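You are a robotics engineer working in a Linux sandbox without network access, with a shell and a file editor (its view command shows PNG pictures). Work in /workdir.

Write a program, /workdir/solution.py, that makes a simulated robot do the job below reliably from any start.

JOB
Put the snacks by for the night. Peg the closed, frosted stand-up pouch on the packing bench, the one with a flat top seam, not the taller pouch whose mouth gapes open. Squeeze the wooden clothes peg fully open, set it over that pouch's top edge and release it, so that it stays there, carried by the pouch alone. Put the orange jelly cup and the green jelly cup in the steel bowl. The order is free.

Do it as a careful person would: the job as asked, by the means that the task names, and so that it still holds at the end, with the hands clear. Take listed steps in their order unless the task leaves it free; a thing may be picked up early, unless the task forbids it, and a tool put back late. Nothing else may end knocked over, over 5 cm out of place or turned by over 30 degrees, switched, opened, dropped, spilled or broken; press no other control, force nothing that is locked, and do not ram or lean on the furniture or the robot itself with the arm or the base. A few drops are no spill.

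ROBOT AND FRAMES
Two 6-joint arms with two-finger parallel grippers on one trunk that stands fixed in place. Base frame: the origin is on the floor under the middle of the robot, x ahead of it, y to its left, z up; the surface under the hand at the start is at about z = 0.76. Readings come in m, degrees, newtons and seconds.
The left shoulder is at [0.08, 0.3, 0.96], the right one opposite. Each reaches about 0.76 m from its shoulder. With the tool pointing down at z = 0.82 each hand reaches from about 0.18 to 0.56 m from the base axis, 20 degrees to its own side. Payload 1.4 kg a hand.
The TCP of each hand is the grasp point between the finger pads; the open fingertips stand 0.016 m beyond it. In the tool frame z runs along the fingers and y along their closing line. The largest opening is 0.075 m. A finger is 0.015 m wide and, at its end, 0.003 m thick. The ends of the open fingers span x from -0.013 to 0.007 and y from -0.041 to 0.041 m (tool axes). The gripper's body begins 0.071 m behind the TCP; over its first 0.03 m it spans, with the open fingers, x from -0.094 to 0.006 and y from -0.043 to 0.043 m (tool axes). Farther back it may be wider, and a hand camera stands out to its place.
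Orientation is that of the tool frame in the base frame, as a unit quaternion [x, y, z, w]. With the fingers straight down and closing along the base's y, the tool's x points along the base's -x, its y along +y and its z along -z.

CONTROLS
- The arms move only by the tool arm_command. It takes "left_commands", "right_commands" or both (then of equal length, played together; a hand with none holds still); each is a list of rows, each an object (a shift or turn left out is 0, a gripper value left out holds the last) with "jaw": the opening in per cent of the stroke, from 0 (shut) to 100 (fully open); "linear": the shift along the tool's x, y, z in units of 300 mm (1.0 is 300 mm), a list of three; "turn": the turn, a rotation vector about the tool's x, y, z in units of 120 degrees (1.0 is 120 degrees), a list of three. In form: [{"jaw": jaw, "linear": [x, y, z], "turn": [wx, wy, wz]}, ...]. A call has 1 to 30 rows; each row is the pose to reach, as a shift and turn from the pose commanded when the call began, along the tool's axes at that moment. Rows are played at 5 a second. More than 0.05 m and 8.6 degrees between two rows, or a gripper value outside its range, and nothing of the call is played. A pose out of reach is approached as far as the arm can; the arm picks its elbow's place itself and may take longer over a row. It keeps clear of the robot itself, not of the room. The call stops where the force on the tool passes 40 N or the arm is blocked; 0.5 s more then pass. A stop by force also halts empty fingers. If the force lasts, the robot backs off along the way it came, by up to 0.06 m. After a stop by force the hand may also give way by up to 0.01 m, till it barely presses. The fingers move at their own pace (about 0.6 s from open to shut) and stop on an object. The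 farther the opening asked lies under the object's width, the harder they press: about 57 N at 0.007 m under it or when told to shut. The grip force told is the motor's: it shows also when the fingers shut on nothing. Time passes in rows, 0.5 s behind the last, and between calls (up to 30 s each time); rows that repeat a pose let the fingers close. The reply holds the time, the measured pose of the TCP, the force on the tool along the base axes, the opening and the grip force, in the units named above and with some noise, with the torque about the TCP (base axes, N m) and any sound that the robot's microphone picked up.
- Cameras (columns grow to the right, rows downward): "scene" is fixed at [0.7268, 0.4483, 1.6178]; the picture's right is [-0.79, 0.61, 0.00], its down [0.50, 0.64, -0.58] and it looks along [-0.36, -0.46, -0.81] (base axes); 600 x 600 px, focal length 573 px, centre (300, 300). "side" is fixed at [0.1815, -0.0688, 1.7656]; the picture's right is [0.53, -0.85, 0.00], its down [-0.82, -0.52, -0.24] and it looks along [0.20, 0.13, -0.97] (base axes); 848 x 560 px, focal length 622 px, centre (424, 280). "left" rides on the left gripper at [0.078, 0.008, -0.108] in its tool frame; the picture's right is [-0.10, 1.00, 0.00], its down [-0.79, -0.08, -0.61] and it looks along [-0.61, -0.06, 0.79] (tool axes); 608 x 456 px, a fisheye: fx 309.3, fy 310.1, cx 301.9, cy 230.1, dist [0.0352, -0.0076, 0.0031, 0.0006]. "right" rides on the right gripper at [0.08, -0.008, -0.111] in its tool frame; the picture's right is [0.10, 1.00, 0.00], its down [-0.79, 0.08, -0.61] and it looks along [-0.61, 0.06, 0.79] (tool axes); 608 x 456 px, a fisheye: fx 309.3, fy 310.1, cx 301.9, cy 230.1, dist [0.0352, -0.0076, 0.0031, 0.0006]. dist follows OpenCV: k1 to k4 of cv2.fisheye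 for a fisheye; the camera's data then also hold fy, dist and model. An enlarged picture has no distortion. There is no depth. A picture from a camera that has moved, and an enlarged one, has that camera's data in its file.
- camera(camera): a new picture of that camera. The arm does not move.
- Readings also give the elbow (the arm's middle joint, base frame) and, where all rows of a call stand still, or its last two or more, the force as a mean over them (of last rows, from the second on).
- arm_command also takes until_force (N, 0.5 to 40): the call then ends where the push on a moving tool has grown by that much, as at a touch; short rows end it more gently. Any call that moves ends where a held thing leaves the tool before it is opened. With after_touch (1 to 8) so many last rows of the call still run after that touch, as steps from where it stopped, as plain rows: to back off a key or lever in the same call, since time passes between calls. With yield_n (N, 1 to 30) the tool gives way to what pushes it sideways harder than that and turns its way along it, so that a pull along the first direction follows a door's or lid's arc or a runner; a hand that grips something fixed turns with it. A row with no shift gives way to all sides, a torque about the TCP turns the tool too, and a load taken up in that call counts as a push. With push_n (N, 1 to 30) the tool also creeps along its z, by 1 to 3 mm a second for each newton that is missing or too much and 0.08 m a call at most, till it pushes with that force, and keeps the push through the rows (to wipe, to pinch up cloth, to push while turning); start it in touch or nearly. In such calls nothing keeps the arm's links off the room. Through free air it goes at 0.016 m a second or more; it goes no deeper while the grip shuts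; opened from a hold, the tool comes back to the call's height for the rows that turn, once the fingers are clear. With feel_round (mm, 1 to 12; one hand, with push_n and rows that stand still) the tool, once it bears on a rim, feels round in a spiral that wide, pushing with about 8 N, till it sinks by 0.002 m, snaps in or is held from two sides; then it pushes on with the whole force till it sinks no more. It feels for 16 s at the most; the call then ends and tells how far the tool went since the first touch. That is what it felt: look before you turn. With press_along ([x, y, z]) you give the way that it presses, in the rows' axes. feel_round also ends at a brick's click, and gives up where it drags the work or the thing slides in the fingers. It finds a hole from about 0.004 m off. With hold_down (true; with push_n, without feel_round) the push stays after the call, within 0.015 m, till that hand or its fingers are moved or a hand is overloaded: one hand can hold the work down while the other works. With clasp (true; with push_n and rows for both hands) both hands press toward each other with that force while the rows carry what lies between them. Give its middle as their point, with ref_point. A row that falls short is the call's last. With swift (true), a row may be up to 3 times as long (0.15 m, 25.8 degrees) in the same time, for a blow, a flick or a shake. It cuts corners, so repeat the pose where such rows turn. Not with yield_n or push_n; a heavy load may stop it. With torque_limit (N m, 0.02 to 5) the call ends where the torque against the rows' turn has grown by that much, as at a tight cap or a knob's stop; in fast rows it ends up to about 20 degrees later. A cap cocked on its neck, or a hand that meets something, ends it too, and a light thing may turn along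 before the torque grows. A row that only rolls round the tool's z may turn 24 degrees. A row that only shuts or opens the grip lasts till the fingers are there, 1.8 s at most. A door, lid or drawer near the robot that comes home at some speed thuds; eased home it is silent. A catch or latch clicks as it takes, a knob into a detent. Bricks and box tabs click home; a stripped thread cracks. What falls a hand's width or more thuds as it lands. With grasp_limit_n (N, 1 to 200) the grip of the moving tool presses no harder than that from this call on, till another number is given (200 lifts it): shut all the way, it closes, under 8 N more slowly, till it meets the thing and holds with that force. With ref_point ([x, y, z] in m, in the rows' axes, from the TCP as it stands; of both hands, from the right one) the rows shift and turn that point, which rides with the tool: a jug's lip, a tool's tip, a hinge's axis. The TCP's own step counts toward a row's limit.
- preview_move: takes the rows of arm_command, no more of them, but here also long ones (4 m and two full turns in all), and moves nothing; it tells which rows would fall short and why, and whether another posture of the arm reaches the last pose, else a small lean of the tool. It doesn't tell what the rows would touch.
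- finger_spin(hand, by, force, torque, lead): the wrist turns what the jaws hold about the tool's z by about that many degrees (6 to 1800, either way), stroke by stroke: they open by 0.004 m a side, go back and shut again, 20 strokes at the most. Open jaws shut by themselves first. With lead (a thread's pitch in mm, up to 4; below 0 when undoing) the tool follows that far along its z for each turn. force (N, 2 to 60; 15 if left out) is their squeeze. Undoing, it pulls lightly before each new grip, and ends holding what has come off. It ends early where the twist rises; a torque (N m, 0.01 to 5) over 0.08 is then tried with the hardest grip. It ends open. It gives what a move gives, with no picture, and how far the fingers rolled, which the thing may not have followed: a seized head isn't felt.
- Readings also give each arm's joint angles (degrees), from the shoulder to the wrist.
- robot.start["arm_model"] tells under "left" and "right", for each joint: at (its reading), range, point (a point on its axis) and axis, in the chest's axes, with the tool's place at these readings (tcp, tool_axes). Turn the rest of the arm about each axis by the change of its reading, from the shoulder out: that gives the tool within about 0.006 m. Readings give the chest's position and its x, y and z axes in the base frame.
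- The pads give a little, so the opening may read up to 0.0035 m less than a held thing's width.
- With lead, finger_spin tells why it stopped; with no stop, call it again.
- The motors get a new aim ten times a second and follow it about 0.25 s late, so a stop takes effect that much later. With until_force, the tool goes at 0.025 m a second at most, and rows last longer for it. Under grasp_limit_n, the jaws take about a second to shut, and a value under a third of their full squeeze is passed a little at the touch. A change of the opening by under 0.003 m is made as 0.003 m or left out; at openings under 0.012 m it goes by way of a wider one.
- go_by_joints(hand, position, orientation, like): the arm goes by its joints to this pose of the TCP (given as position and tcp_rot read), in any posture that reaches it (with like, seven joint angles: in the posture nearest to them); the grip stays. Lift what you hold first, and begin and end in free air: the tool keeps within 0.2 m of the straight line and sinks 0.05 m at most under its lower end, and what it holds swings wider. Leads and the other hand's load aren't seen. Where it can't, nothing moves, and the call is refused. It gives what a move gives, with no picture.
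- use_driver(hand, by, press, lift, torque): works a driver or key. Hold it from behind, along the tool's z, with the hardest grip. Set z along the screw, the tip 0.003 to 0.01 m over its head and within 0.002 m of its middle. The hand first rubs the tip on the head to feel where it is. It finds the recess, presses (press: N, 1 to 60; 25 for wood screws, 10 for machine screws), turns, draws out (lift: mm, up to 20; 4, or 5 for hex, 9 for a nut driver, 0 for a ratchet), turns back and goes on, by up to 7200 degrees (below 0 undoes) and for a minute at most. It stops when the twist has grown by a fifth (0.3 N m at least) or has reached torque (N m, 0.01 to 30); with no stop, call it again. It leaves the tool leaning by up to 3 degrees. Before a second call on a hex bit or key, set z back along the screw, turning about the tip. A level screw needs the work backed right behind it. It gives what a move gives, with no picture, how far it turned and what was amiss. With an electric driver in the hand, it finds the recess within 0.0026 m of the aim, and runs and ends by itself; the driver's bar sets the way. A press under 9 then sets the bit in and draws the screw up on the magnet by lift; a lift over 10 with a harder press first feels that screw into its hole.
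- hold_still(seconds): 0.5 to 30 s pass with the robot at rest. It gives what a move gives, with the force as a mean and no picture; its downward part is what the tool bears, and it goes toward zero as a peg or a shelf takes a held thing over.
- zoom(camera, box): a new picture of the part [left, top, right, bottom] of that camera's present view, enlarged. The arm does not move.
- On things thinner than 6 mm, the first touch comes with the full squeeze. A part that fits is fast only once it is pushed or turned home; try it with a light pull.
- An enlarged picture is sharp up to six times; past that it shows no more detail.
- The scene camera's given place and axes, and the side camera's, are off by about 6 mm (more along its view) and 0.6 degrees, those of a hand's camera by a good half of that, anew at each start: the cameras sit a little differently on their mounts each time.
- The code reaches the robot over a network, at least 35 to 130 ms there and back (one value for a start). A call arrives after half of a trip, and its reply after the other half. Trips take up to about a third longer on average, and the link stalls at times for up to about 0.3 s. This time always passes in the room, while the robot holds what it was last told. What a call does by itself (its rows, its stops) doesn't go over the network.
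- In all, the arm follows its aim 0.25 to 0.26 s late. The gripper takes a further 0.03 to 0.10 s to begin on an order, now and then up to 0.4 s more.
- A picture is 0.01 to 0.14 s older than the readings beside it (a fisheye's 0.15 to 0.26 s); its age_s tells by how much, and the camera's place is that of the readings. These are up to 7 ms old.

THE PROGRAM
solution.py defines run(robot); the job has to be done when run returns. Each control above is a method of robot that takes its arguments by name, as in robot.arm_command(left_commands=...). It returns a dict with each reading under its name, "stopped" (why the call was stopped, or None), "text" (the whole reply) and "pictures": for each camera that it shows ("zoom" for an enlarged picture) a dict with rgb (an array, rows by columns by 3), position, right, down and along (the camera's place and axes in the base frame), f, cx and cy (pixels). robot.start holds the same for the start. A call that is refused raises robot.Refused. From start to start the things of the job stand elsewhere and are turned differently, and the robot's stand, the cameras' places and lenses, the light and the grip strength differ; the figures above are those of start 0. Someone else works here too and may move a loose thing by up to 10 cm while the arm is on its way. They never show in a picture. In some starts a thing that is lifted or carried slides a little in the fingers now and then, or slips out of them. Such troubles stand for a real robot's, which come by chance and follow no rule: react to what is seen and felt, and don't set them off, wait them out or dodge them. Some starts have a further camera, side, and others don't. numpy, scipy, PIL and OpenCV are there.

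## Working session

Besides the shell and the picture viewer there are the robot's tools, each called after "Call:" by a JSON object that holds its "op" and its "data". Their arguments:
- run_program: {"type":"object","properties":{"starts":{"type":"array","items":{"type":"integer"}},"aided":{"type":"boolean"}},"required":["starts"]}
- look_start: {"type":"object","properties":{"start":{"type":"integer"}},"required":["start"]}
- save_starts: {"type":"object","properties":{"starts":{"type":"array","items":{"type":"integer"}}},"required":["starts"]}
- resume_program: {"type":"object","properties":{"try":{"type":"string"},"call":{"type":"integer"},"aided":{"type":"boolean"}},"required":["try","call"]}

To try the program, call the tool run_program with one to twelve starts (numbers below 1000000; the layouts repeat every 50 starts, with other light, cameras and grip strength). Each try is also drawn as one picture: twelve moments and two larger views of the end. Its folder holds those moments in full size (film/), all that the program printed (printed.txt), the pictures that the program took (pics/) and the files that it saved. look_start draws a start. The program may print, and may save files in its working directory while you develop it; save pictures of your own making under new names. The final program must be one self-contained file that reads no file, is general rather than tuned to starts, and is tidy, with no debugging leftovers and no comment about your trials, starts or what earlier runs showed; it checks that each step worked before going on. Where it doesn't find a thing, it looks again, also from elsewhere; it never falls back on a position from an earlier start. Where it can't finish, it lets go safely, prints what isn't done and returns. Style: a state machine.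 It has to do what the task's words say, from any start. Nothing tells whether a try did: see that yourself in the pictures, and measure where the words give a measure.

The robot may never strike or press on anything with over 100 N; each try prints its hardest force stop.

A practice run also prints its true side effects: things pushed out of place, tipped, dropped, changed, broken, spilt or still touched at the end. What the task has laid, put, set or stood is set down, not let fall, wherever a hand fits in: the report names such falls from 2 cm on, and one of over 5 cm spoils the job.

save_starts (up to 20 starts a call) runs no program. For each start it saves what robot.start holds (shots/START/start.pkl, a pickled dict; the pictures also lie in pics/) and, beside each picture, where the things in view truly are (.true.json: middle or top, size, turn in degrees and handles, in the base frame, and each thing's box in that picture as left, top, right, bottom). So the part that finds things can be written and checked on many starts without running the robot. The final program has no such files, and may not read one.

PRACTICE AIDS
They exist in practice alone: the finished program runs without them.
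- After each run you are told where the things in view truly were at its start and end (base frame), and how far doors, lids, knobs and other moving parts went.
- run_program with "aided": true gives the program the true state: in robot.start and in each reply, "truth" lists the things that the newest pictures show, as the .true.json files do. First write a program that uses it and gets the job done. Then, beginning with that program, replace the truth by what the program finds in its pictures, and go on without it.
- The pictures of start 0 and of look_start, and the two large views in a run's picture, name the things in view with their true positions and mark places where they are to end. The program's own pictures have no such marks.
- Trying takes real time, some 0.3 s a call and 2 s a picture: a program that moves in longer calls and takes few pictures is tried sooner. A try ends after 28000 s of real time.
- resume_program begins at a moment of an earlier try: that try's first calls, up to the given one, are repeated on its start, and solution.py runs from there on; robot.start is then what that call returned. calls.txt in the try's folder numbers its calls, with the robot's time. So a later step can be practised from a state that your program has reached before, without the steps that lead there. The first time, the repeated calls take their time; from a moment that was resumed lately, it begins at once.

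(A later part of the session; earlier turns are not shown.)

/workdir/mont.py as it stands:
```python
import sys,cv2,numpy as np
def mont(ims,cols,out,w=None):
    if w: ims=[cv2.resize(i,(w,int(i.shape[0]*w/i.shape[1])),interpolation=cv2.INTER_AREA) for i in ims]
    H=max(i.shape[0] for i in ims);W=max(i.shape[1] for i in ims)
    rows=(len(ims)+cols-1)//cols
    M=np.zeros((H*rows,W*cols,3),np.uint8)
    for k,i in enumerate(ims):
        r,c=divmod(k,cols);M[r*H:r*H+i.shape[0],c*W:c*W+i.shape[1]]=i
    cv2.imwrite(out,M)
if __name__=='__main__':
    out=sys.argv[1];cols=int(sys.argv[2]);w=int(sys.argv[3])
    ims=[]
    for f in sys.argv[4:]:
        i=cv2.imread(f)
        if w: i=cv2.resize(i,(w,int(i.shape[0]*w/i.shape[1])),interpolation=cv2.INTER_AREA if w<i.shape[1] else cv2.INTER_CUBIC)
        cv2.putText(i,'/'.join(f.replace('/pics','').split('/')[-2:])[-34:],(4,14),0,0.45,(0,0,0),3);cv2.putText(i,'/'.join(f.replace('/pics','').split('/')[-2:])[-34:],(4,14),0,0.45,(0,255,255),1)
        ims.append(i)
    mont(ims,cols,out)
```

```bash
cd /workdir; cat > kin.py <<'E'
import numpy as np
from scipy.spatial.transform import Rotation as Ro
SIDE={'left':1.0,'right':-1.0}
UPPER,FORE,FORE_BEND=0.264,np.hypot(0.245,0.06),np.degrees(np.arctan2(0.06,0.245))
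WRIST,CRANK,HAND=0.074,0.044,0.1663
LIMITS=np.array([[-148,173],[-88,118],[2,175],[-88,88],[2,178],[-118,118]],float)
def ik(hand,p,R):
    s=SIDE[hand]
    p=np.asarray(p,float);x,z=R[...,0],R[...,2]
    w=p-CRANK*x-HAND*z-[0.06,0.3*s,0.96]
    yaw=np.arctan2(w[...,1],w[...,0])
    out=np.stack([np.cos(yaw),np.sin(yaw),0*yaw],-1);n=np.stack([-np.sin(yaw),np.cos(yaw),0*yaw],-1)
    zr,zn,zz=(z*out).sum(-1),(z*n).sum(-1),z[...,2]
    pitch=np.arctan2(-zz,zr)
    r=np.hypot(w[...,0],w[...,1])-0.02-WRIST*np.cos(pitch);h=w[...,2]+WRIST*np.sin(pitch)
    span=np.hypot(r,h)
    bend=np.arccos(np.clip((span**2-UPPER**2-FORE**2)/(2*UPPER*FORE),-1,1))
    q2=np.degrees(np.arctan2(r,h)-np.arctan2(FORE*np.sin(bend),UPPER+FORE*np.cos(bend)))
    q4=np.degrees(bend)+FORE_BEND
    q5=np.degrees(pitch)+90-q2-q4
    q6=90+s*np.degrees(np.arcsin(np.clip(zn,-1,1)))
    x0=-np.sin(pitch)[...,None]*out-np.cos(pitch)[...,None]*np.array([0,0,1.])
    q7=-s*np.degrees(np.arctan2((np.cross(x0,x)*z).sum(-1),(x0*x).sum(-1)))
    q=np.stack([-s*np.degrees(yaw),q2,q4,q5,q6,q7],-1)
    return q,UPPER+FORE-span
def fk(hand,q):
    s=SIDE[hand];q=np.radians(q)
    Rz=lambda a:Ro.from_rotvec([0,0,a]).as_matrix();Ry=lambda a:Ro.from_rotvec([0,a,0]).as_matrix();Rx=lambda a:Ro.from_rotvec([a,0,0]).as_matrix()
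    R=Rz(-s*q[0]);p=np.array([0.06,0.3*s,0.96])+R@[0.02,0,0];pts=[p]
    R=R@Ry(q[1]);p=p+R@[0,0,UPPER];pts.append(p)
    R=R@Ry(q[2]-np.pi/2);p=p+R@[0.245,0,0.06];pts.append(p)
    R=R@Ry(q[3]);p=p+R@[WRIST,0,0];pts.append(p)
    R=R@Rz(s*(q[4]-np.pi/2))@Rx(-s*q[5])@np.array([[0,0,1],[0,1,0],[-1,0,0.]])
    return p+R@[CRANK,0,HAND],R,pts
def margin(hand,p,R):
    q,sl=ik(hand,p,R)
    m=np.minimum(q-LIMITS[:,0],LIMITS[:,1]-q).min(-1)
    return np.minimum(m,sl*1000)
E
cat > truth.py <<'E'
import json,glob,numpy as np
def things(s):
    th={}
    for f in glob.glob(f'/workdir/shots/{s}/pics/*.true.json'):
        for t in json.load(open(f))['things']:
            th[(t['name'],tuple(t['centre']))]=t
    o={}
    for (n,c),t in sorted(th.items()): o.setdefault(n,[]).append(t)
    return o
E
python3 - <<'E'
from kin import *;from truth import *;import pickle
np.set_printoptions(precision=3,suppress=True,linewidth=200)
d=pickle.load(open('shots/0/start.pkl','rb'))
for h in SIDE:
    print(ik(h,d[h+'_position'],Ro.from_quat(d[h+'_tcp_rot']).as_matrix()),d[h+'_joint angles'])
    q=np.array([20,30,80,20,50,70.]);p,R,_=fk(h,q);print(ik(h,p,R))
for s in range(20):
    t=things(s)['green wafer roll pouch'][0];c=np.array(t['centre']);c[2]=0.92;yaw=np.radians(t['yaw'])
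    line=f'{s:2d} {c[:2]} {t["yaw"]:5.0f} '
    for h in SIDE:
      line+=' |'+h[0]
      for beta in (0,30,60,90):  # peg's angle from tool z toward +x
        best=-99
        for sg in(1,-1):
            e=sg*np.array([np.cos(yaw),np.sin(yaw),0]);dn=np.array([0,0,-1.])
            b=np.radians(beta)
            z=dn*np.cos(b)+e*np.sin(b);x=dn*np.sin(b)-e*np.cos(b);R=np.stack([x,np.cross(z,x),z],1)
            m=min(margin(h,c+[0,0,dz],R) for dz in(0.04,0.085))
            best=max(best,m)
        line+=f' {best:4.0f}'
    print(line)
E
```

```text
(array([ 0.351, 26.694, 93.268, 59.924, 90.344, -0.222]), np.float64(0.11928200655290011)) [0.3, 26.7, 0.0, 93.2, 60.0, 90.3, -0.3]
(array([20., 30., 80., 20., 50., 70.]), np.float64(0.08382484294591341))
(array([-0.255, 26.766, 93.382, 60.539, 90.346, -0.139]), np.float64(0.11961137691359086)) [-0.3, 26.8, 0.0, 93.3, 60.6, 90.3, -0.2]
(array([20., 30., 80., 20., 50., 70.]), np.float64(0.08382484294591341))
 0 [0.479 0.111]    -2  |l  -37   31   56   18 |r  -92  -67   25   27
 1 [0.551 0.14 ]   -61  |l  -29   -3   44   29 |r  -99  -99  -99  -99
 2 [0.472 0.147]  -160  |l  -18   25   44   20 |r  -99  -69   46   36
 3 [0.578 0.104]    11  |l  -57  -25   54   30 |r  -99  -99    2   44
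 4 [0.537 0.041]  -139  |l  -67  -56  -16    1 |r  -79  -41   78   30
 5 [0.61  0.075]   132  |l  -90  -56   60   34 |r  -99  -99  -99  -99
 6 [0.594 0.042]   -50  |l  -89  -54   62   33 |r  -99  -99  -99  -99
 7 [0.485 0.106]    63  |l  -21  -22  -35  -87 |r  -83  -46   67   32
 8 [0.57  0.057]   125  |l  -66  -33   57   31 |r  -99  -99  -99  -99
 9 [0.454 0.091]   -46  |l  -32   33   51   17 |r  -91  -94  -99  -99
10 [0.492 0.059]    11  |l  -21   16   46   25 |r  -63  -29   57   30
11 [0.54  0.138]    -7  |l  -49   25   65   21 |r  -99  -99  -38   25
12 [0.493 0.103]    24  |l  -17   15   38   21 |r  -86  -50   68   32
13 [0.541 0.08 ]   -28  |l  -58    8   70   23 |r  -99  -99  -63    6
14 [0.611 0.064]   107  |l  -99  -81    5   24 |r  -99  -99  -99  -31
15 [0.597 0.082]    99  |l  -93  -75   -7   13 |r  -99  -99  -92   -1
16 [0.549 0.181]   -66  |l  -23   -4   36   18 |r  -99  -99  -99  -44
17 [0.571 0.064]    60  |l  -95  -94  -93  -99 |r  -99  -84   32   39
18 [0.536 0.065]    71  |l  -66  -64  -58  -87 |r  -98  -66   43   37
19 [0.554 0.132]    96  |l  -46  -33   17    4 |r  -99  -99  -60   20
```

```bash
cd /workdir; cat > dev.py <<'E'
import numpy as np, cv2, pickle
from kin import *
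from scipy.spatial.transform import Slerp
np.set_printoptions(precision=4,suppress=True,linewidth=200)
def proj(c,p):
    d=np.asarray(p,float)-c['position'];x,y,z=d@c['right'],d@c['down'],d@c['along']
    if c.get('model')=='fisheye':
        r=np.hypot(x,y)+1e-12;t=np.arctan2(r,z);k=c['dist']
        td=t*(1+k[0]*t**2+k[1]*t**4+k[2]*t**6+k[3]*t**8)
        return np.stack([c['cx']+c['f']*td*x/r,c['cy']+c['fy']*td*y/r],-1)
    return np.stack([c['cx']+c['f']*x/z,c['cy']+c['f']*y/z],-1)
def frame(z,x):
    z=np.array(z,float);z/=np.linalg.norm(z);x=np.array(x,float);x-=z*(x@z);x/=np.linalg.norm(x)
    return np.stack([x,np.cross(z,x),z],1)
class Rig:
    def __init__(s,robot):
        s.r=robot;s.last=robot.start;s.cmd={h:s.pose(h) for h in SIDE};s.log=[];s.truth=robot.start.get('truth')
    def pose(s,h):
        return np.array(s.last[h+'_position']),Ro.from_quat(s.last[h+'_tcp_rot']).as_matrix()
    def rows(s,h,poses,jaw=None,**kw):
        for i in range(0,len(poses),30):
            p0,R0=s.cmd[h];rows=[]
            for p,R in poses[i:i+30]:
                row={'linear':(R0.T@(p-p0)/0.3).tolist(),'turn':(Ro.from_matrix(R0.T@R).as_rotvec(degrees=True)/120).tolist()}
                if jaw is not None: row['jaw']=jaw
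                rows.append(row)
            s.last=s.r.arm_command(**{h+'_commands':rows},**kw)
            s.cmd[h]=(p,R)
            if s.last['stopped']:
                print('STOP',s.last['stopped']);s.cmd[h]=s.pose(h);return False
        return True
    def line(s,h,p,R=None,step=0.04,jaw=None,**kw):
        p0,R0=s.cmd[h];R=R0 if R is None else R;p=np.array(p,float)
        rv=Ro.from_matrix(R0.T@R).as_rotvec()
        n=max(1,int(np.ceil(max(np.linalg.norm(p-p0)/step,np.degrees(np.linalg.norm(rv))/7))))
        return s.rows(h,[(p0+(p-p0)*t,R0@Ro.from_rotvec(rv*t).as_matrix()) for t in np.arange(1,n+1)/n],jaw,**kw)
    def joints(s,h,p,R,jaw=None):
        q0=ik(h,*s.cmd[h])[0];q1,sl=ik(h,p,R)
        if margin(h,p,R)<0: print('UNREACH',q1,sl)
        n=1
        while True:
            P=[fk(h,q0+(q1-q0)*t)[:2] for t in np.arange(n+1)/n]
            if all(np.linalg.norm(a[0]-b[0])<0.04 and Ro.from_matrix(a[1].T@b[1]).magnitude()<np.radians(7.5) for a,b in zip(P,P[1:])):break
            n+=1
        return s.rows(h,P[1:],jaw)
    def settle(s,h,p,R,n=4,tol=0.001,v=False):
        for i in range(n):
            pm,Rm=s.pose(h);e=p-pm;w=Ro.from_matrix(R@Rm.T)
            if v: print('  settle',e*1000,w.as_rotvec(degrees=True))
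            if np.linalg.norm(e)<tol and w.magnitude()<0.01: break
            s.line(h,s.cmd[h][0]+e,w.as_matrix()@s.cmd[h][1])
    def grip(s,h,jaw,n=1,**kw):
        s.rows(h,[s.cmd[h]]*n,jaw,**kw);return s.last[h+'_width']
    def keep(s,r,c,tag):
        s.truth=r.get('truth',s.truth)
        s.log.append(dict(tag=tag,pic=c,truth=r.get('truth'),read={k:v for k,v in s.last.items() if k not in('pictures','text','truth')}))
        return c
    def cam(s,c,tag=''):
        r=s.r.camera(camera=c);return s.keep(r,r['pictures'][c],tag)
    def zoom(s,cam,box,tag=''):
        r=s.r.zoom(camera=cam,box=[int(b) for b in box]);return s.keep(r,r['pictures']['zoom'],tag)
    def zat(s,cam,p,rad,tag=''):
        c=s.r.start['pictures'].get(cam) if cam in('scene','side') else s.cam(cam,tag+'full')
        u,v=proj(c,p);r=rad*c['f']/np.linalg.norm(np.array(p)-c['position']);H,W=c['rgb'].shape[:2]
        return s.zoom(cam,[max(0,u-r),max(0,v-r),min(W,u+r),min(H,v+r)],tag)
    def thing(s,n): return [t for t in s.truth if t['name']==n]
    def save(s): pickle.dump(s.log,open('log.pkl','wb'))
E
cat > solution.py <<'E'
import sys;sys.path.insert(0,'/workdir')
from dev import *
def run(robot):
    g=Rig(robot)
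    def rep(h,tag=''):
        print(tag,'cmd-meas mm',(g.cmd[h][0]-g.pose(h)[0])*1000,'dq',ik(h,*g.cmd[h])[0]-ik(h,*g.pose(h))[0],'q',np.round(ik(h,*g.pose(h))[0],1),g.last[h+'_contact_force'],g.last['time'])
    h='right'
    g.line(h,[0.4,-0.3,1.02]);rep(h)
    p,R=np.array([0.42,-0.2,1.05]),frame([1,0,-0.3],[0,0,-1])
    g.last=robot.go_by_joints(hand=h,position=p.tolist(),orientation=Ro.from_matrix(R).as_quat().tolist());g.cmd[h]=(p,R);rep(h,'gbj')
    q=ik(h,p,R)[0]
    for d in (4,-4,4):
        g.joints(h,*fk(h,q+d)[:2]);rep(h,f'all{d}')
    g.line(h,*g.cmd[h]);rep(h,'still')
    for d in np.arange(3.7,0,-0.4):
        g.joints(h,*fk(h,q+d)[:2]);rep(h,f'all{d:.1f}')
    # photograph the right gripper with the left camera
    g.line('left',[0.35,0.3,1.02])
    g.joints('left',np.array([0.40,0.14,1.08]),frame([0.5,-0.8,-0.55],[0,0,-1]));rep('left')
    g.joints(h,np.array([0.55,-0.15,1.08]),frame([1,0,0],[0,0,-1]));rep(h)
    g.zat('left',[0.45,-0.15,1.1],0.17)
    g.joints(h,np.array([0.55,-0.15,1.12]),frame([1,0,0],[0,1,0]));rep(h)
    g.zat('left',[0.45,-0.15,1.1],0.17)
    g.zat('side',[0.45,-0.15,1.1],0.15)
    g.grip(h,10)
    g.joints(h,np.array([0.55,-0.15,1.08]),frame([1,0,0],[0,0,-1]));rep(h)
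    g.zat('side',[0.45,-0.15,1.1],0.15)
    g.zat('left',[0.55,-0.15,1.1],0.07)
    g.cam('right')
    g.save()
E
```

```text
(no output)
```

Call:
{"op": "run_program", "data": {"starts": [0]}}

```text
start 0: the program ran to its end; ended at 30 s after 31 calls; force stops 0; side effects: none; picture: runs/003_start0/film.png
truly, at the start (base frame, m): clothes peg jaw middle [0.34, 0.041, 0.769], turned to -0.0 degrees (shut 0.0, open 12.0); clothes peg middle [0.34, 0.036, 0.763], turned 86.0 degrees; green wafer roll pouch middle [0.479, 0.111, 0.84], turned -2.0 degrees; jelly cup middle [0.464, 0.33, 0.771], turned -63.0 degrees; steel mixing bowl middle [0.628, -0.046, 0.805], turned 6.0 degrees; jelly cup middle [0.389, -0.115, 0.771], turned -42.0 degrees; sealer timer dial middle [0.561, -0.365, 0.791], turned to 0.0 degrees (shut 0.0, open 240.0); memo pad middle [0.579, 0.33, 0.764], turned -110.0 degrees; clear wrapper middle [0.621, 0.361, 0.76], its own corners [[0.588, 0.399, 0.76], [0.58, 0.33, 0.76], [0.655, 0.322, 0.76], [0.662, 0.391, 0.76]], 100% lying open; sealer arm middle [0.713, -0.37, 0.902], turned to -0.0 degrees (shut 0.0, open 20.0); heat sealer middle [0.73, -0.37, 0.809], turned -90.0 degrees; tea carton flap middle [0.727, 0.212, 0.768], turned to 52.0 degrees (shut 0.0, open 88.0); foil tea packet middle [0.795, 0.217, 0.77], turned 94.0 degrees; tea carton middle [0.793, 0.217, 0.772], turned 94.0 degrees
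truly, at the end (base frame, m): clothes peg jaw middle [0.34, 0.041, 0.769], turned to -0.0 degrees (shut 0.0, open 12.0); clothes peg middle [0.34, 0.036, 0.763], turned 86.0 degrees; green wafer roll pouch middle [0.479, 0.111, 0.84], turned -2.0 degrees; jelly cup middle [0.464, 0.33, 0.771], turned -63.0 degrees; steel mixing bowl middle [0.628, -0.046, 0.805], turned 6.0 degrees; jelly cup middle [0.389, -0.115, 0.771], turned -42.0 degrees; sealer arm middle [0.713, -0.37, 0.902], turned to -0.0 degrees (shut 0.0, open 20.0); sealer timer dial middle [0.561, -0.365, 0.791], turned to 0.0 degrees (shut 0.0, open 240.0); memo pad middle [0.579, 0.33, 0.764], turned -110.0 degrees; heat sealer middle [0.73, -0.37, 0.809], turned -90.0 degrees; clear wrapper middle [0.621, 0.361, 0.76], its own corners [[0.588, 0.399, 0.76], [0.58, 0.33, 0.76], [0.655, 0.322, 0.76], [0.662, 0.391, 0.76]], 100% lying open
truly, parts that move: clothes peg jaw turns from 0 (shut) to 12 (open) degrees: -0 at the start, -0 to -0 on the way, -0 at the end; sealer timer dial turns from 0 (shut) to 240 (open) degrees: 0 at the start, 0 to 0 on the way, 0 at the end; sealer arm turns from 0 (shut) to 20 (open) degrees: -0 at the start, -0 to -0 on the way, -0 at the end; tea carton flap turns from 0 (shut) to 88 (open) degrees: 52 at the start, 52 to 52 on the way, 52 at the end
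4. ] [0.8, 0.1, -0.5] 5.7
all4 cmd-meas mm [-1.9995  0.4681 -5.4687] dq [0.4452 0.5593 0.1649 0.4688 0.6282 0.4945] q [ 28.7 -19.7 139.8  -0.9 117.4  11.2] [0.4, -1.7, 1.3] 7.0
still cmd-meas mm [-1.9995  0.4681 -5.4687] dq [0.4452 0.5593 0.1649 0.4688 0.6282 0.4945] q [ 28.7 -19.7 139.8  -0.9 117.4  11.2] [0.5, -0.2, 2.0] 7.8
all3.7 cmd-meas mm [ 0.0329  0.2861 -0.936 ] dq [ 0.0768  0.2178 -0.0733  0.0923  0.1142  0.103 ] q [ 28.7 -19.7 139.7  -0.8 117.6  11.3] [0.7, 0.3, 1.9] 8.6
all3.3 cmd-meas mm [2.1651 0.6354 4.9125] dq [-0.0954 -0.1113 -0.5245 -0.1464 -0.0471 -0.0212] q [ 28.5 -19.7 139.7  -1.  117.3  11. ] [-1.0, -0.1, -2.5] 9.4
all2.9 cmd-meas mm [2.6058 0.4001 7.1407] dq [-0.2713 -0.2924 -0.7967  0.082  -0.3524 -0.2081] q [ 28.3 -19.9 139.6  -1.6 117.2  10.8] [1.2, 0.5, -0.9] 10.2
all2.5 cmd-meas mm [ 1.8516 -0.2187  6.6466] dq [-0.2045 -0.461  -0.4547 -0.1914 -0.1259 -0.1776] q [ 27.8 -20.2 138.9  -1.8 116.6  10.3] [1.9, 3.8, -0.2] 11.1
all2.1 cmd-meas mm [ 2.7996 -0.2198  7.9278] dq [-0.3404 -0.4586 -0.4659 -0.5813 -0.3526 -0.4397] q [ 27.6 -20.6 138.5  -1.8 116.4  10.2] [-0.3, 1.6, -1.8] 11.9
all1.7 cmd-meas mm [ 1.9467 -0.8021  4.6822] dq [-0.2857 -0.1301 -0.4828 -0.0895 -0.1447 -0.2764] q [ 27.1 -21.3 138.1  -2.7 115.8   9.6] [-2.6, -0.1, -2.9] 12.8
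all1.3 cmd-meas mm [ 1.7896 -0.0642  6.6075] dq [-0.332  -0.5486 -0.1431 -0.7381 -0.5432 -0.3104] q [ 26.7 -21.3 137.4  -2.4 115.8   9.3] [-2.4, -0.8, -2.5] 13.6
all0.9 cmd-meas mm [0.7256 0.0953 5.1012] dq [-0.0701 -0.4205 -0.2277 -0.2491 -0.0978 -0.0717] q [ 26.1 -21.8 137.   -3.3 115.    8.6] [0.9, 1.5, 1.3] 14.4
all0.5 cmd-meas mm [ 1.3516 -0.4223  7.461 ] dq [-0.3073 -0.6418 -0.2233 -0.5881 -0.4736 -0.4016] q [ 25.9 -22.  136.6  -3.4 115.    8.6] [-1.2, 0.6, -1.4] 15.2
all0.1 cmd-meas mm [1.3647 0.1848 5.2845] dq [-0.0097 -0.1919 -0.3373 -0.4078  0.1011 -0.1147] q [ 25.2 -22.8 136.4  -3.9 114.    7.9] [1.9, 2.1, -0.3] 16.0
 cmd-meas mm [-1.9 -2.2  2.2] dq [ 0.3872 -0.6284  0.4215 -0.4924 -0.0799 -0.2565] q [ 11.3  -9.3 106.6  33.6  51.4 -27.5] [2.8, 0.1, -0.3] 20.4
 cmd-meas mm [ 5.2 -0.4  3.6] dq [-0.3542  0.7946 -1.0892 -0.4217 -0.2719 -0.2236] q [ 25.2   5.8 121.1 -36.3 115.1   0.2] [-5.9, -2.8, -0.5] 21.8
 cmd-meas mm [-1.7 -0.6  3. ] dq [-0.1227 -0.4958  0.2602 -0.1256 -0.3533  0.4591] q [ 18.3   4.1 124.1 -37.9 108.5  89.5] [2.4, 1.3, 0.5] 25.2
 cmd-meas mm [1.8 1.3 1.1] dq [ 0.1374  0.3975 -0.7196  0.3222  0.2995  0.    ] q [ 24.7   6.2 120.8 -37.  114.6  -0. ] [-1.4, -0.2, 0.5] 29.9
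```

```bash
cd /workdir; head -5 runs/003_start0/printed.txt; python3 mont.py v/a.png 3 640 runs/003_start0/pics/*zoom*.png $(ls runs/003_start0/pics/*right.png | tail -1)
```

```text
 cmd-meas mm [ 1.4  1.7 17.2] dq [ 0.2393  1.2307 -5.8909  4.4328 -0.004   0.3531] q [-0.1 26.7 66.5 87.8 90.3 -0.1] [-3.5, 0.1, -2.6] 1.4
gbj cmd-meas mm [-1.2 -0.6 -0.4] dq [ 0.0528 -0.4085  0.5879 -0.4747  0.201   0.2399] q [ 25.1 -22.7 135.3  -4.  113.8   7.4] [4.3, 1.6, 2.2] 3.0
all4 cmd-meas mm [-4.3995 -1.0319 -6.6687] dq [ 0.474  -0.0306  0.8205  0.4327  0.7482  0.4595] q [ 28.6 -19.1 139.1  -0.9 117.2  11.2] [2.6, 0.5, 2.7] 4.1
all-4 cmd-meas mm [0.2083 0.4635 7.7899] dq [ 0.1798 -0.3078 -0.4219 -0.6002  0.2008 -0.3789] q [ 20.9 -26.8 132.3  -7.9 109.8   4. ] [0.8, 0.1, -0.5] 5.7
all4 cmd-meas mm [-1.9995  0.4681 -5.4687] dq [0.4452 0.5593 0.1649 0.4688 0.6282 0.4945] q [ 28.7 -19.7 139.8  -0.9 117.4  11.2] [0.4, -1.7, 1.3] 7.0
```

View /workdir/v/a.png

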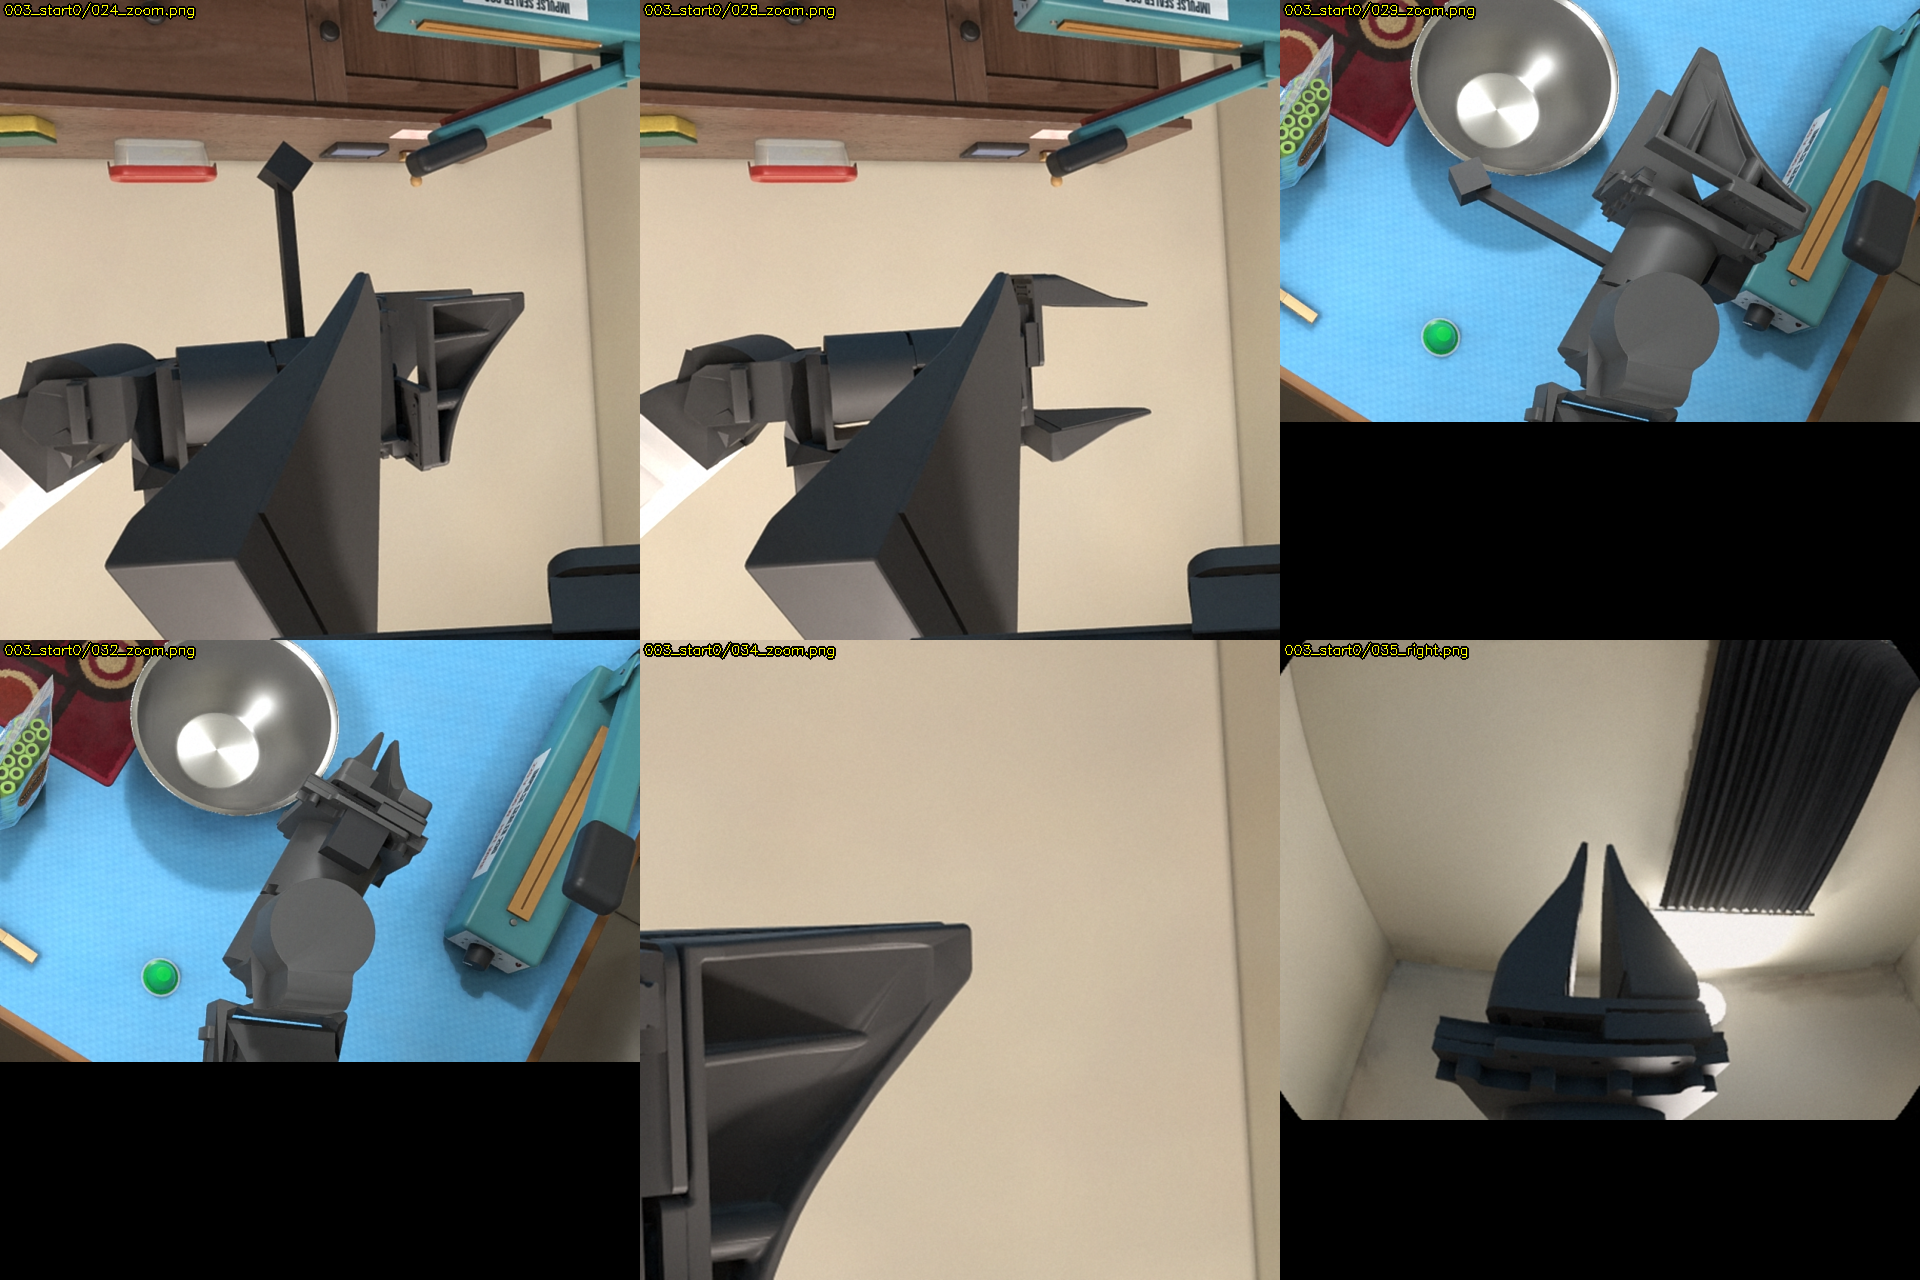

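```bash
cd /workdir; cat > solution.py <<'E'
import sys;sys.path.insert(0,'/workdir')
from dev import *
def run(robot):
    g=Rig(robot)
    def rep(h,tag=''):
        print(tag,'pos',g.pose(h)[0],'cmd-meas mm',(g.cmd[h][0]-g.pose(h)[0])*1000,'q',np.round(ik(h,*g.pose(h))[0],1),g.last[h+'_contact_force'],g.last[h+'_width'],g.last[h+'_grasp_force'],g.last['time'])
    def peg():
        for t in g.truth:
            if 'peg' in t['name']: print('   ',{k:v for k,v in t.items() if k!='box'})
    t=g.thing('clothes peg')[0];c=np.array(t['centre']);y=np.radians(t['yaw']);u=np.array([np.cos(y),np.sin(y),0])
    h='right'
    for cam in('left','right'): g.zoom(cam,[200,120,420,285],'tips')
    R=frame([0,0,-1],-u);p=c+0.018*u;p[2]=0.86
    print(ik(h,p,R))
    g.line(h,[0.36,-0.3,0.93]);g.joints(h,p+[-0.02,-0.08,0.06],R,jaw=50);g.line(h,p);g.settle(h,p,R);rep(h)
    g.zat(h,c,0.06,'peg100')
    p[2]=0.80;g.line(h,p);g.settle(h,p,R);rep(h)
    g.zat(h,c,0.06,'peg40')
    g.line(h,g.cmd[h][0]-[0,0,0.04],step=0.005,until_force=3);rep(h,'touch')
    g.zat(h,c,0.06,'peg0')
    g.line(h,g.cmd[h][0]+[0,0,0.003]);rep(h,'up')
    g.grip(h,0,2,grasp_limit_n=15);rep(h,'grip')
    g.zat(h,c,0.06,'grip');peg()
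    g.line(h,g.cmd[h][0]+[0,0,0.05]);rep(h)
    g.line(h,[0.33,-0.1,0.95]);g.cam('scene');peg()
    # present the peg to the left camera
    g.line('left',[0.33,0.3,0.93])
    P=np.array([0.33,0.0,1.0])
    R=frame([0,1,-1],[-1,0,0]);print(ik(h,P,R));g.joints(h,P,R);rep(h);g.cam('scene');peg()
    RB=frame([0,-1,-1],[-1,0,0]);PB=P-RB@[0.03,0,0.03];print(ik('left',PB,RB))
    g.joints('left',PB-RB[:,2]*0.05,RB);g.line('left',PB);rep('left')
    g.zat('left',P+[0.018,0,0],0.055,'side');peg()
    g.zat('right',P+[0.018,0,0],0.055,'own')
    g.zat('scene',P,0.2)
    g.save()
E
```

```text
(no output)
```

Call:
{"op": "run_program", "data": {"starts": [0], "aided": true}}

```text
start 0: the program ran to its end; ended at 27 s after 34 calls; force stops 0; side effects: none; picture: runs/004_start0/film.png
truly, at the start (base frame, m): clothes peg jaw middle [0.34, 0.041, 0.769], turned to -0.0 degrees (shut 0.0, open 12.0); clothes peg middle [0.34, 0.036, 0.763], turned 86.0 degrees; green wafer roll pouch middle [0.479, 0.111, 0.84], turned -2.0 degrees; jelly cup middle [0.464, 0.33, 0.771], turned -63.0 degrees; steel mixing bowl middle [0.628, -0.046, 0.805], turned 6.0 degrees; jelly cup middle [0.389, -0.115, 0.771], turned -42.0 degrees; sealer timer dial middle [0.561, -0.365, 0.791], turned to 0.0 degrees (shut 0.0, open 240.0); memo pad middle [0.579, 0.33, 0.764], turned -110.0 degrees; clear wrapper middle [0.621, 0.361, 0.76], its own corners [[0.588, 0.399, 0.76], [0.58, 0.33, 0.76], [0.655, 0.322, 0.76], [0.662, 0.391, 0.76]], 100% lying open; sealer arm middle [0.713, -0.37, 0.902], turned to -0.0 degrees (shut 0.0, open 20.0); heat sealer middle [0.73, -0.37, 0.809], turned -90.0 degrees; tea carton flap middle [0.727, 0.212, 0.768], turned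 to 52.0 degrees (shut 0.0, open 88.0); foil tea packet middle [0.795, 0.217, 0.77], turned 94.0 degrees; tea carton middle [0.793, 0.217, 0.772], turned 94.0 degrees
truly, at the end (base frame, m): clothes peg jaw middle [0.34, 0.041, 0.769], turned to -0.0 degrees (shut 0.0, open 12.0); clothes peg middle [0.34, 0.036, 0.763], turned 86.0 degrees; green wafer roll pouch middle [0.479, 0.111, 0.84], turned -2.0 degrees; jelly cup middle [0.464, 0.33, 0.771], turned -63.0 degrees; steel mixing bowl middle [0.628, -0.046, 0.805], turned 6.0 degrees; jelly cup middle [0.389, -0.115, 0.771], turned -42.0 degrees
truly, parts that move: clothes peg jaw turns from 0 (shut) to 12 (open) degrees: -0 at the start, -0 to -0 on the way, -0 at the end; sealer timer dial turns from 0 (shut) to 240 (open) degrees: 0 at the start, 0 to 0 on the way, 0 at the end; sealer arm turns from 0 (shut) to 20 (open) degrees: -0 at the start, -0 to -0 on the way, -0 at the end; tea carton flap turns from 0 (shut) to 88 (open) degrees: 52 at the start, 52 to 52 on the way, 52 at the end
315 -6.3   ] q [ 54.5  58.4  58.9  63.1  90.  -31.5] [-0.4, 0.9, 0.2] 0.038 0.1 9.8
STOP stopped in row 2 (right hand): the force on the tool changed by as much as was asked; the commanded pose now lies on the row's line, as far along as the tool got
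touch pos [0.3397 0.052  0.7969] cmd-meas mm [0. 0. 0.] q [ 54.5  58.4  59.5  62.8  90.  -31.6] [2.0, 1.6, -0.2] 0.038 0.0 11.0
up pos [0.3387 0.0513 0.7991] cmd-meas mm [1.  0.7 0.8] q [ 54.5  58.5  58.9  63.8  90.  -31.5] [-1.8, -2.4, -0.9] 0.038 0.2 12.0
grip pos [0.3395 0.0512 0.7993] cmd-meas mm [0.2 0.8 0.6] q [ 54.4  58.4  59.   63.6  89.9 -31.8] [-0.6, -0.3, 0.0] 0.0 10.9 15.2
    {'name': 'clothes peg jaw', 'centre': [0.34, 0.041, 0.769], 'moves': 'turns', 'axis': [1.0, -0.06, 0.0], 'pivot': [0.34, 0.036, 0.766], 'now': -0.0, 'shut_open': [0.0, 12.0]}
    {'name': 'clothes peg', 'centre': [0.34, 0.036, 0.763], 'size': [0.072, 0.01, 0.006], 'yaw': 86.0, 'tilt': 0, 'foot_top_z': [0.76, 0.766]}
 pos [0.3394 0.0497 0.8443] cmd-meas mm [0.3 2.3 5.6] q [ 54.4  56.4  52.4  72.8  90.  -31.8] [-0.4, -0.1, -1.6] 0.0 11.5 16.4
    {'name': 'clothes peg jaw', 'centre': [0.34, 0.041, 0.769], 'moves': 'turns', 'axis': [1.0, -0.06, 0.0], 'pivot': [0.34, 0.036, 0.766], 'now': -0.0, 'shut_open': [0.0, 12.0]}
    {'name': 'clothes peg', 'centre': [0.34, 0.036, 0.763], 'size': [0.072, 0.01, 0.006], 'yaw': 86.0, 'tilt': 0, 'foot_top_z': [0.76, 0.766]}
(array([30.1531, 13.1147, 98.2543, 41.9601, 52.3073, 39.4045]), np.float64(0.13400829304889356))
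 pos [ 0.3297 -0.0001  0.9987] cmd-meas mm [0.3 0.1 1.3] q [30.2 13.6 97.7 42.8 52.4 38.8] [3.5, 1.1, -0.1] 0.0 11.7 22.9
    {'name': 'clothes peg jaw', 'centre': [0.34, 0.041, 0.769], 'moves': 'turns', 'axis': [1.0, -0.06, 0.0], 'pivot': [0.34, 0.036, 0.766], 'now': -0.0, 'shut_open': [0.0, 12.0]}
    {'name': 'clothes peg', 'centre': [0.34, 0.036, 0.763], 'size': [0.072, 0.01, 0.006], 'yaw': 86.0, 'tilt': 0, 'foot_top_z': [0.76, 0.766]}
(array([25.1073, 17.3666, 87.5389, 52.1023, 50.1861, 33.5319]), np.float64(0.1032911516414638))
 pos [0.3594 0.0227 1.0282] cmd-meas mm [ 0.6    -1.4868 -6.9868] q [24.9 16.7 87.1 52.7 49.8 33.2] [4.2, 1.7, 3.9] 0.075 0.0 26.3
    {'name': 'clothes peg jaw', 'centre': [0.34, 0.041, 0.769], 'moves': 'turns', 'axis': [1.0, -0.06, 0.0], 'pivot': [0.34, 0.036, 0.766], 'now': -0.0, 'shut_open': [0.0, 12.0]}
    {'name': 'clothes peg', 'centre': [0.34, 0.036, 0.763], 'size': [0.072, 0.01, 0.006], 'yaw': 86.0, 'tilt': 0, 'foot_top_z': [0.76, 0.766]}
```

```bash
cd /workdir; head -5 runs/004_start0/printed.txt; python3 mont.py v/a.png 3 608 $(ls runs/004_start0/pics/*zoom*.png | head -6)
```

```text
(array([ 54.4483,  55.2695,  50.7872,  73.9432,  90.    , -31.5517]), np.float64(0.02670099616601146))
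 pos [0.3416 0.0546 0.86  ] cmd-meas mm [-0.3332  1.7685 -3.7   ] q [ 54.5  55.9  49.6  74.7  90.1 -31.4] [-3.6, -5.1, -0.3] 0.038 0.0 7.0
 pos [0.3408 0.0538 0.7994] cmd-meas mm [ 0.2668 -1.8315 -6.3   ] q [ 54.5  58.4  58.9  63.1  90.  -31.5] [-0.4, 0.9, 0.2] 0.038 0.1 9.8
STOP stopped in row 2 (right hand): the force on the tool changed by as much as was asked; the commanded pose now lies on the row's line, as far along as the tool got
touch pos [0.3397 0.052  0.7969] cmd-meas mm [0. 0. 0.] q [ 54.5  58.4  59.5  62.8  90.  -31.6] [2.0, 1.6, -0.2] 0.038 0.0 11.0
```

View /workdir/v/a.png

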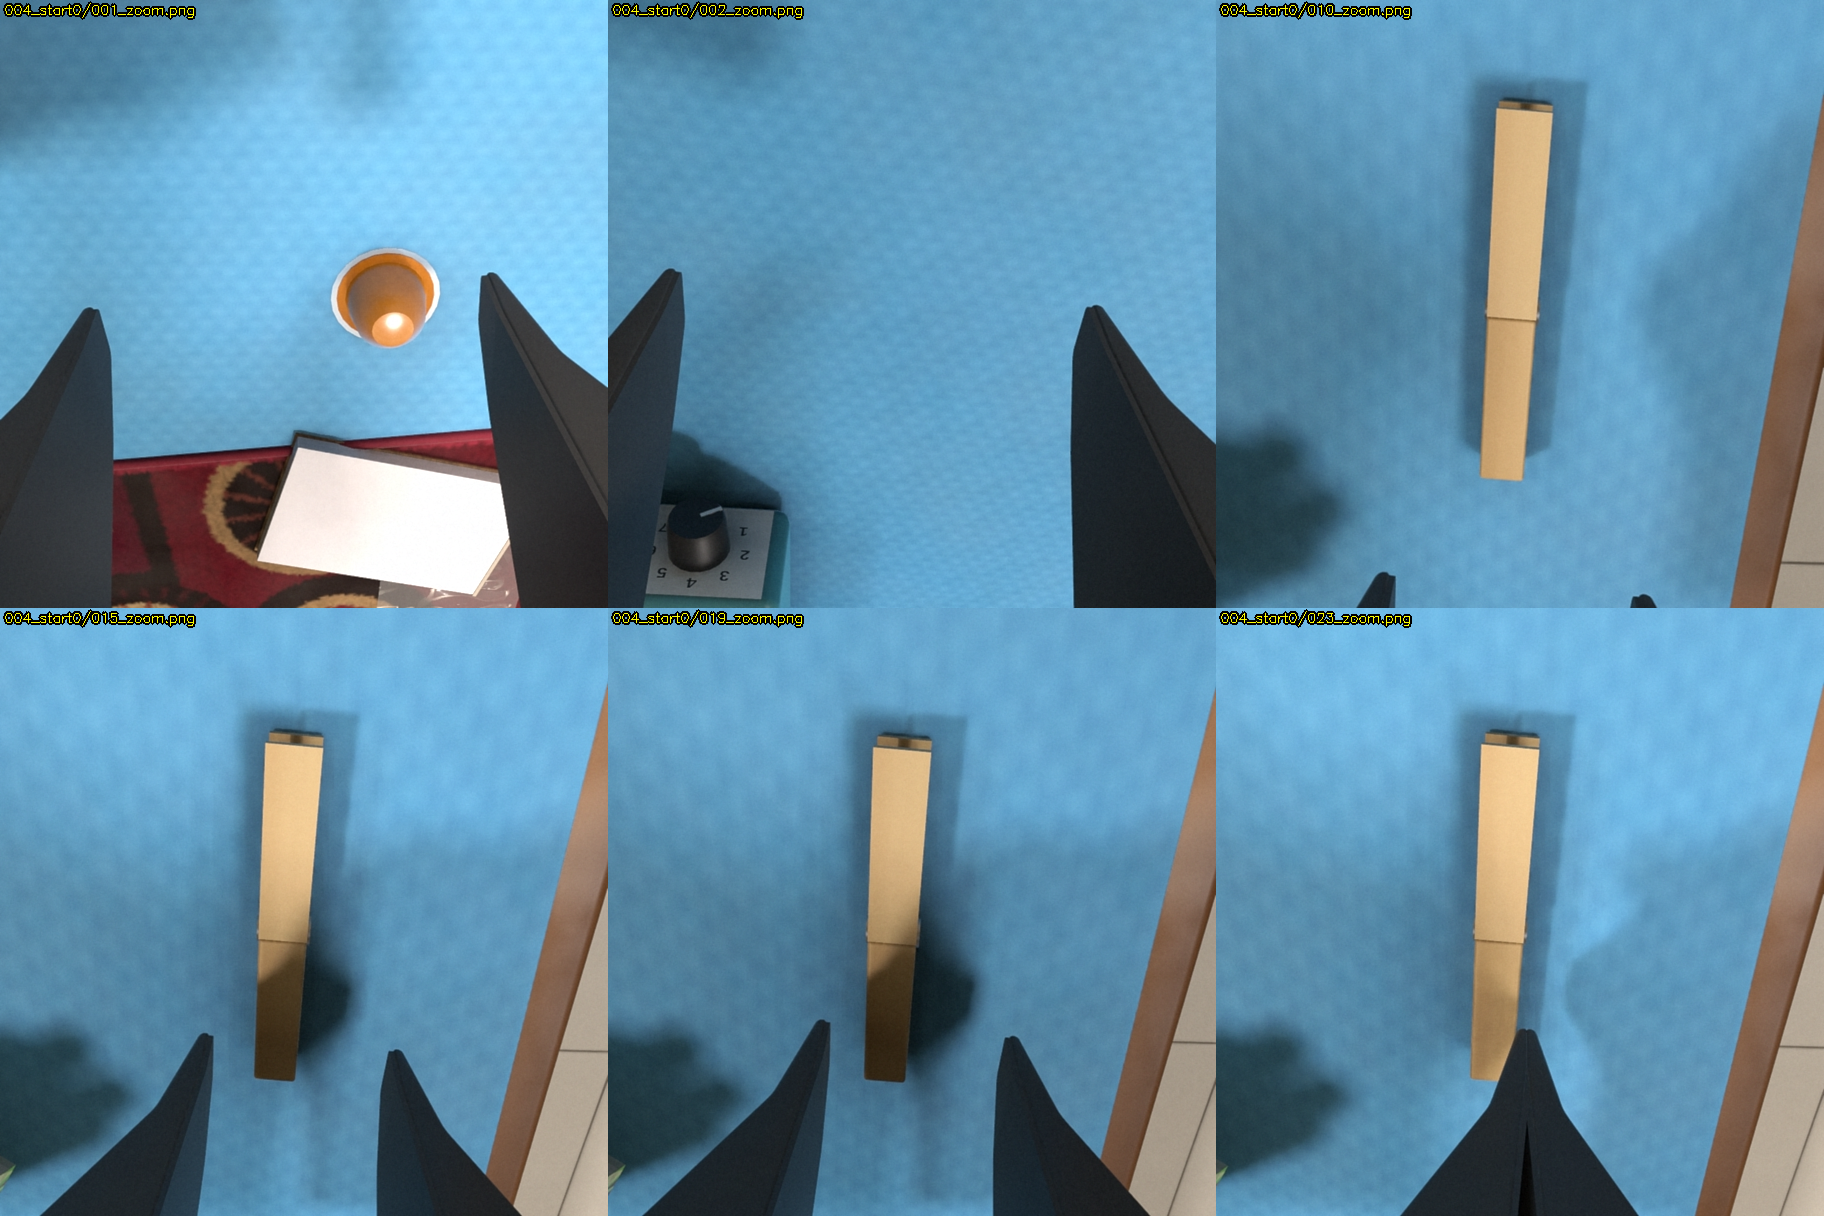

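```bash
cd /workdir; sed -i "s/until_force=3/until_force=8/; s/    for cam in('left','right'): g.zoom.*//; s/    g.zat(h,c,0.06,'peg40')//;s/    g.zat(h,c,0.06,'peg100')//" solution.py
```

```text
(no output)
```

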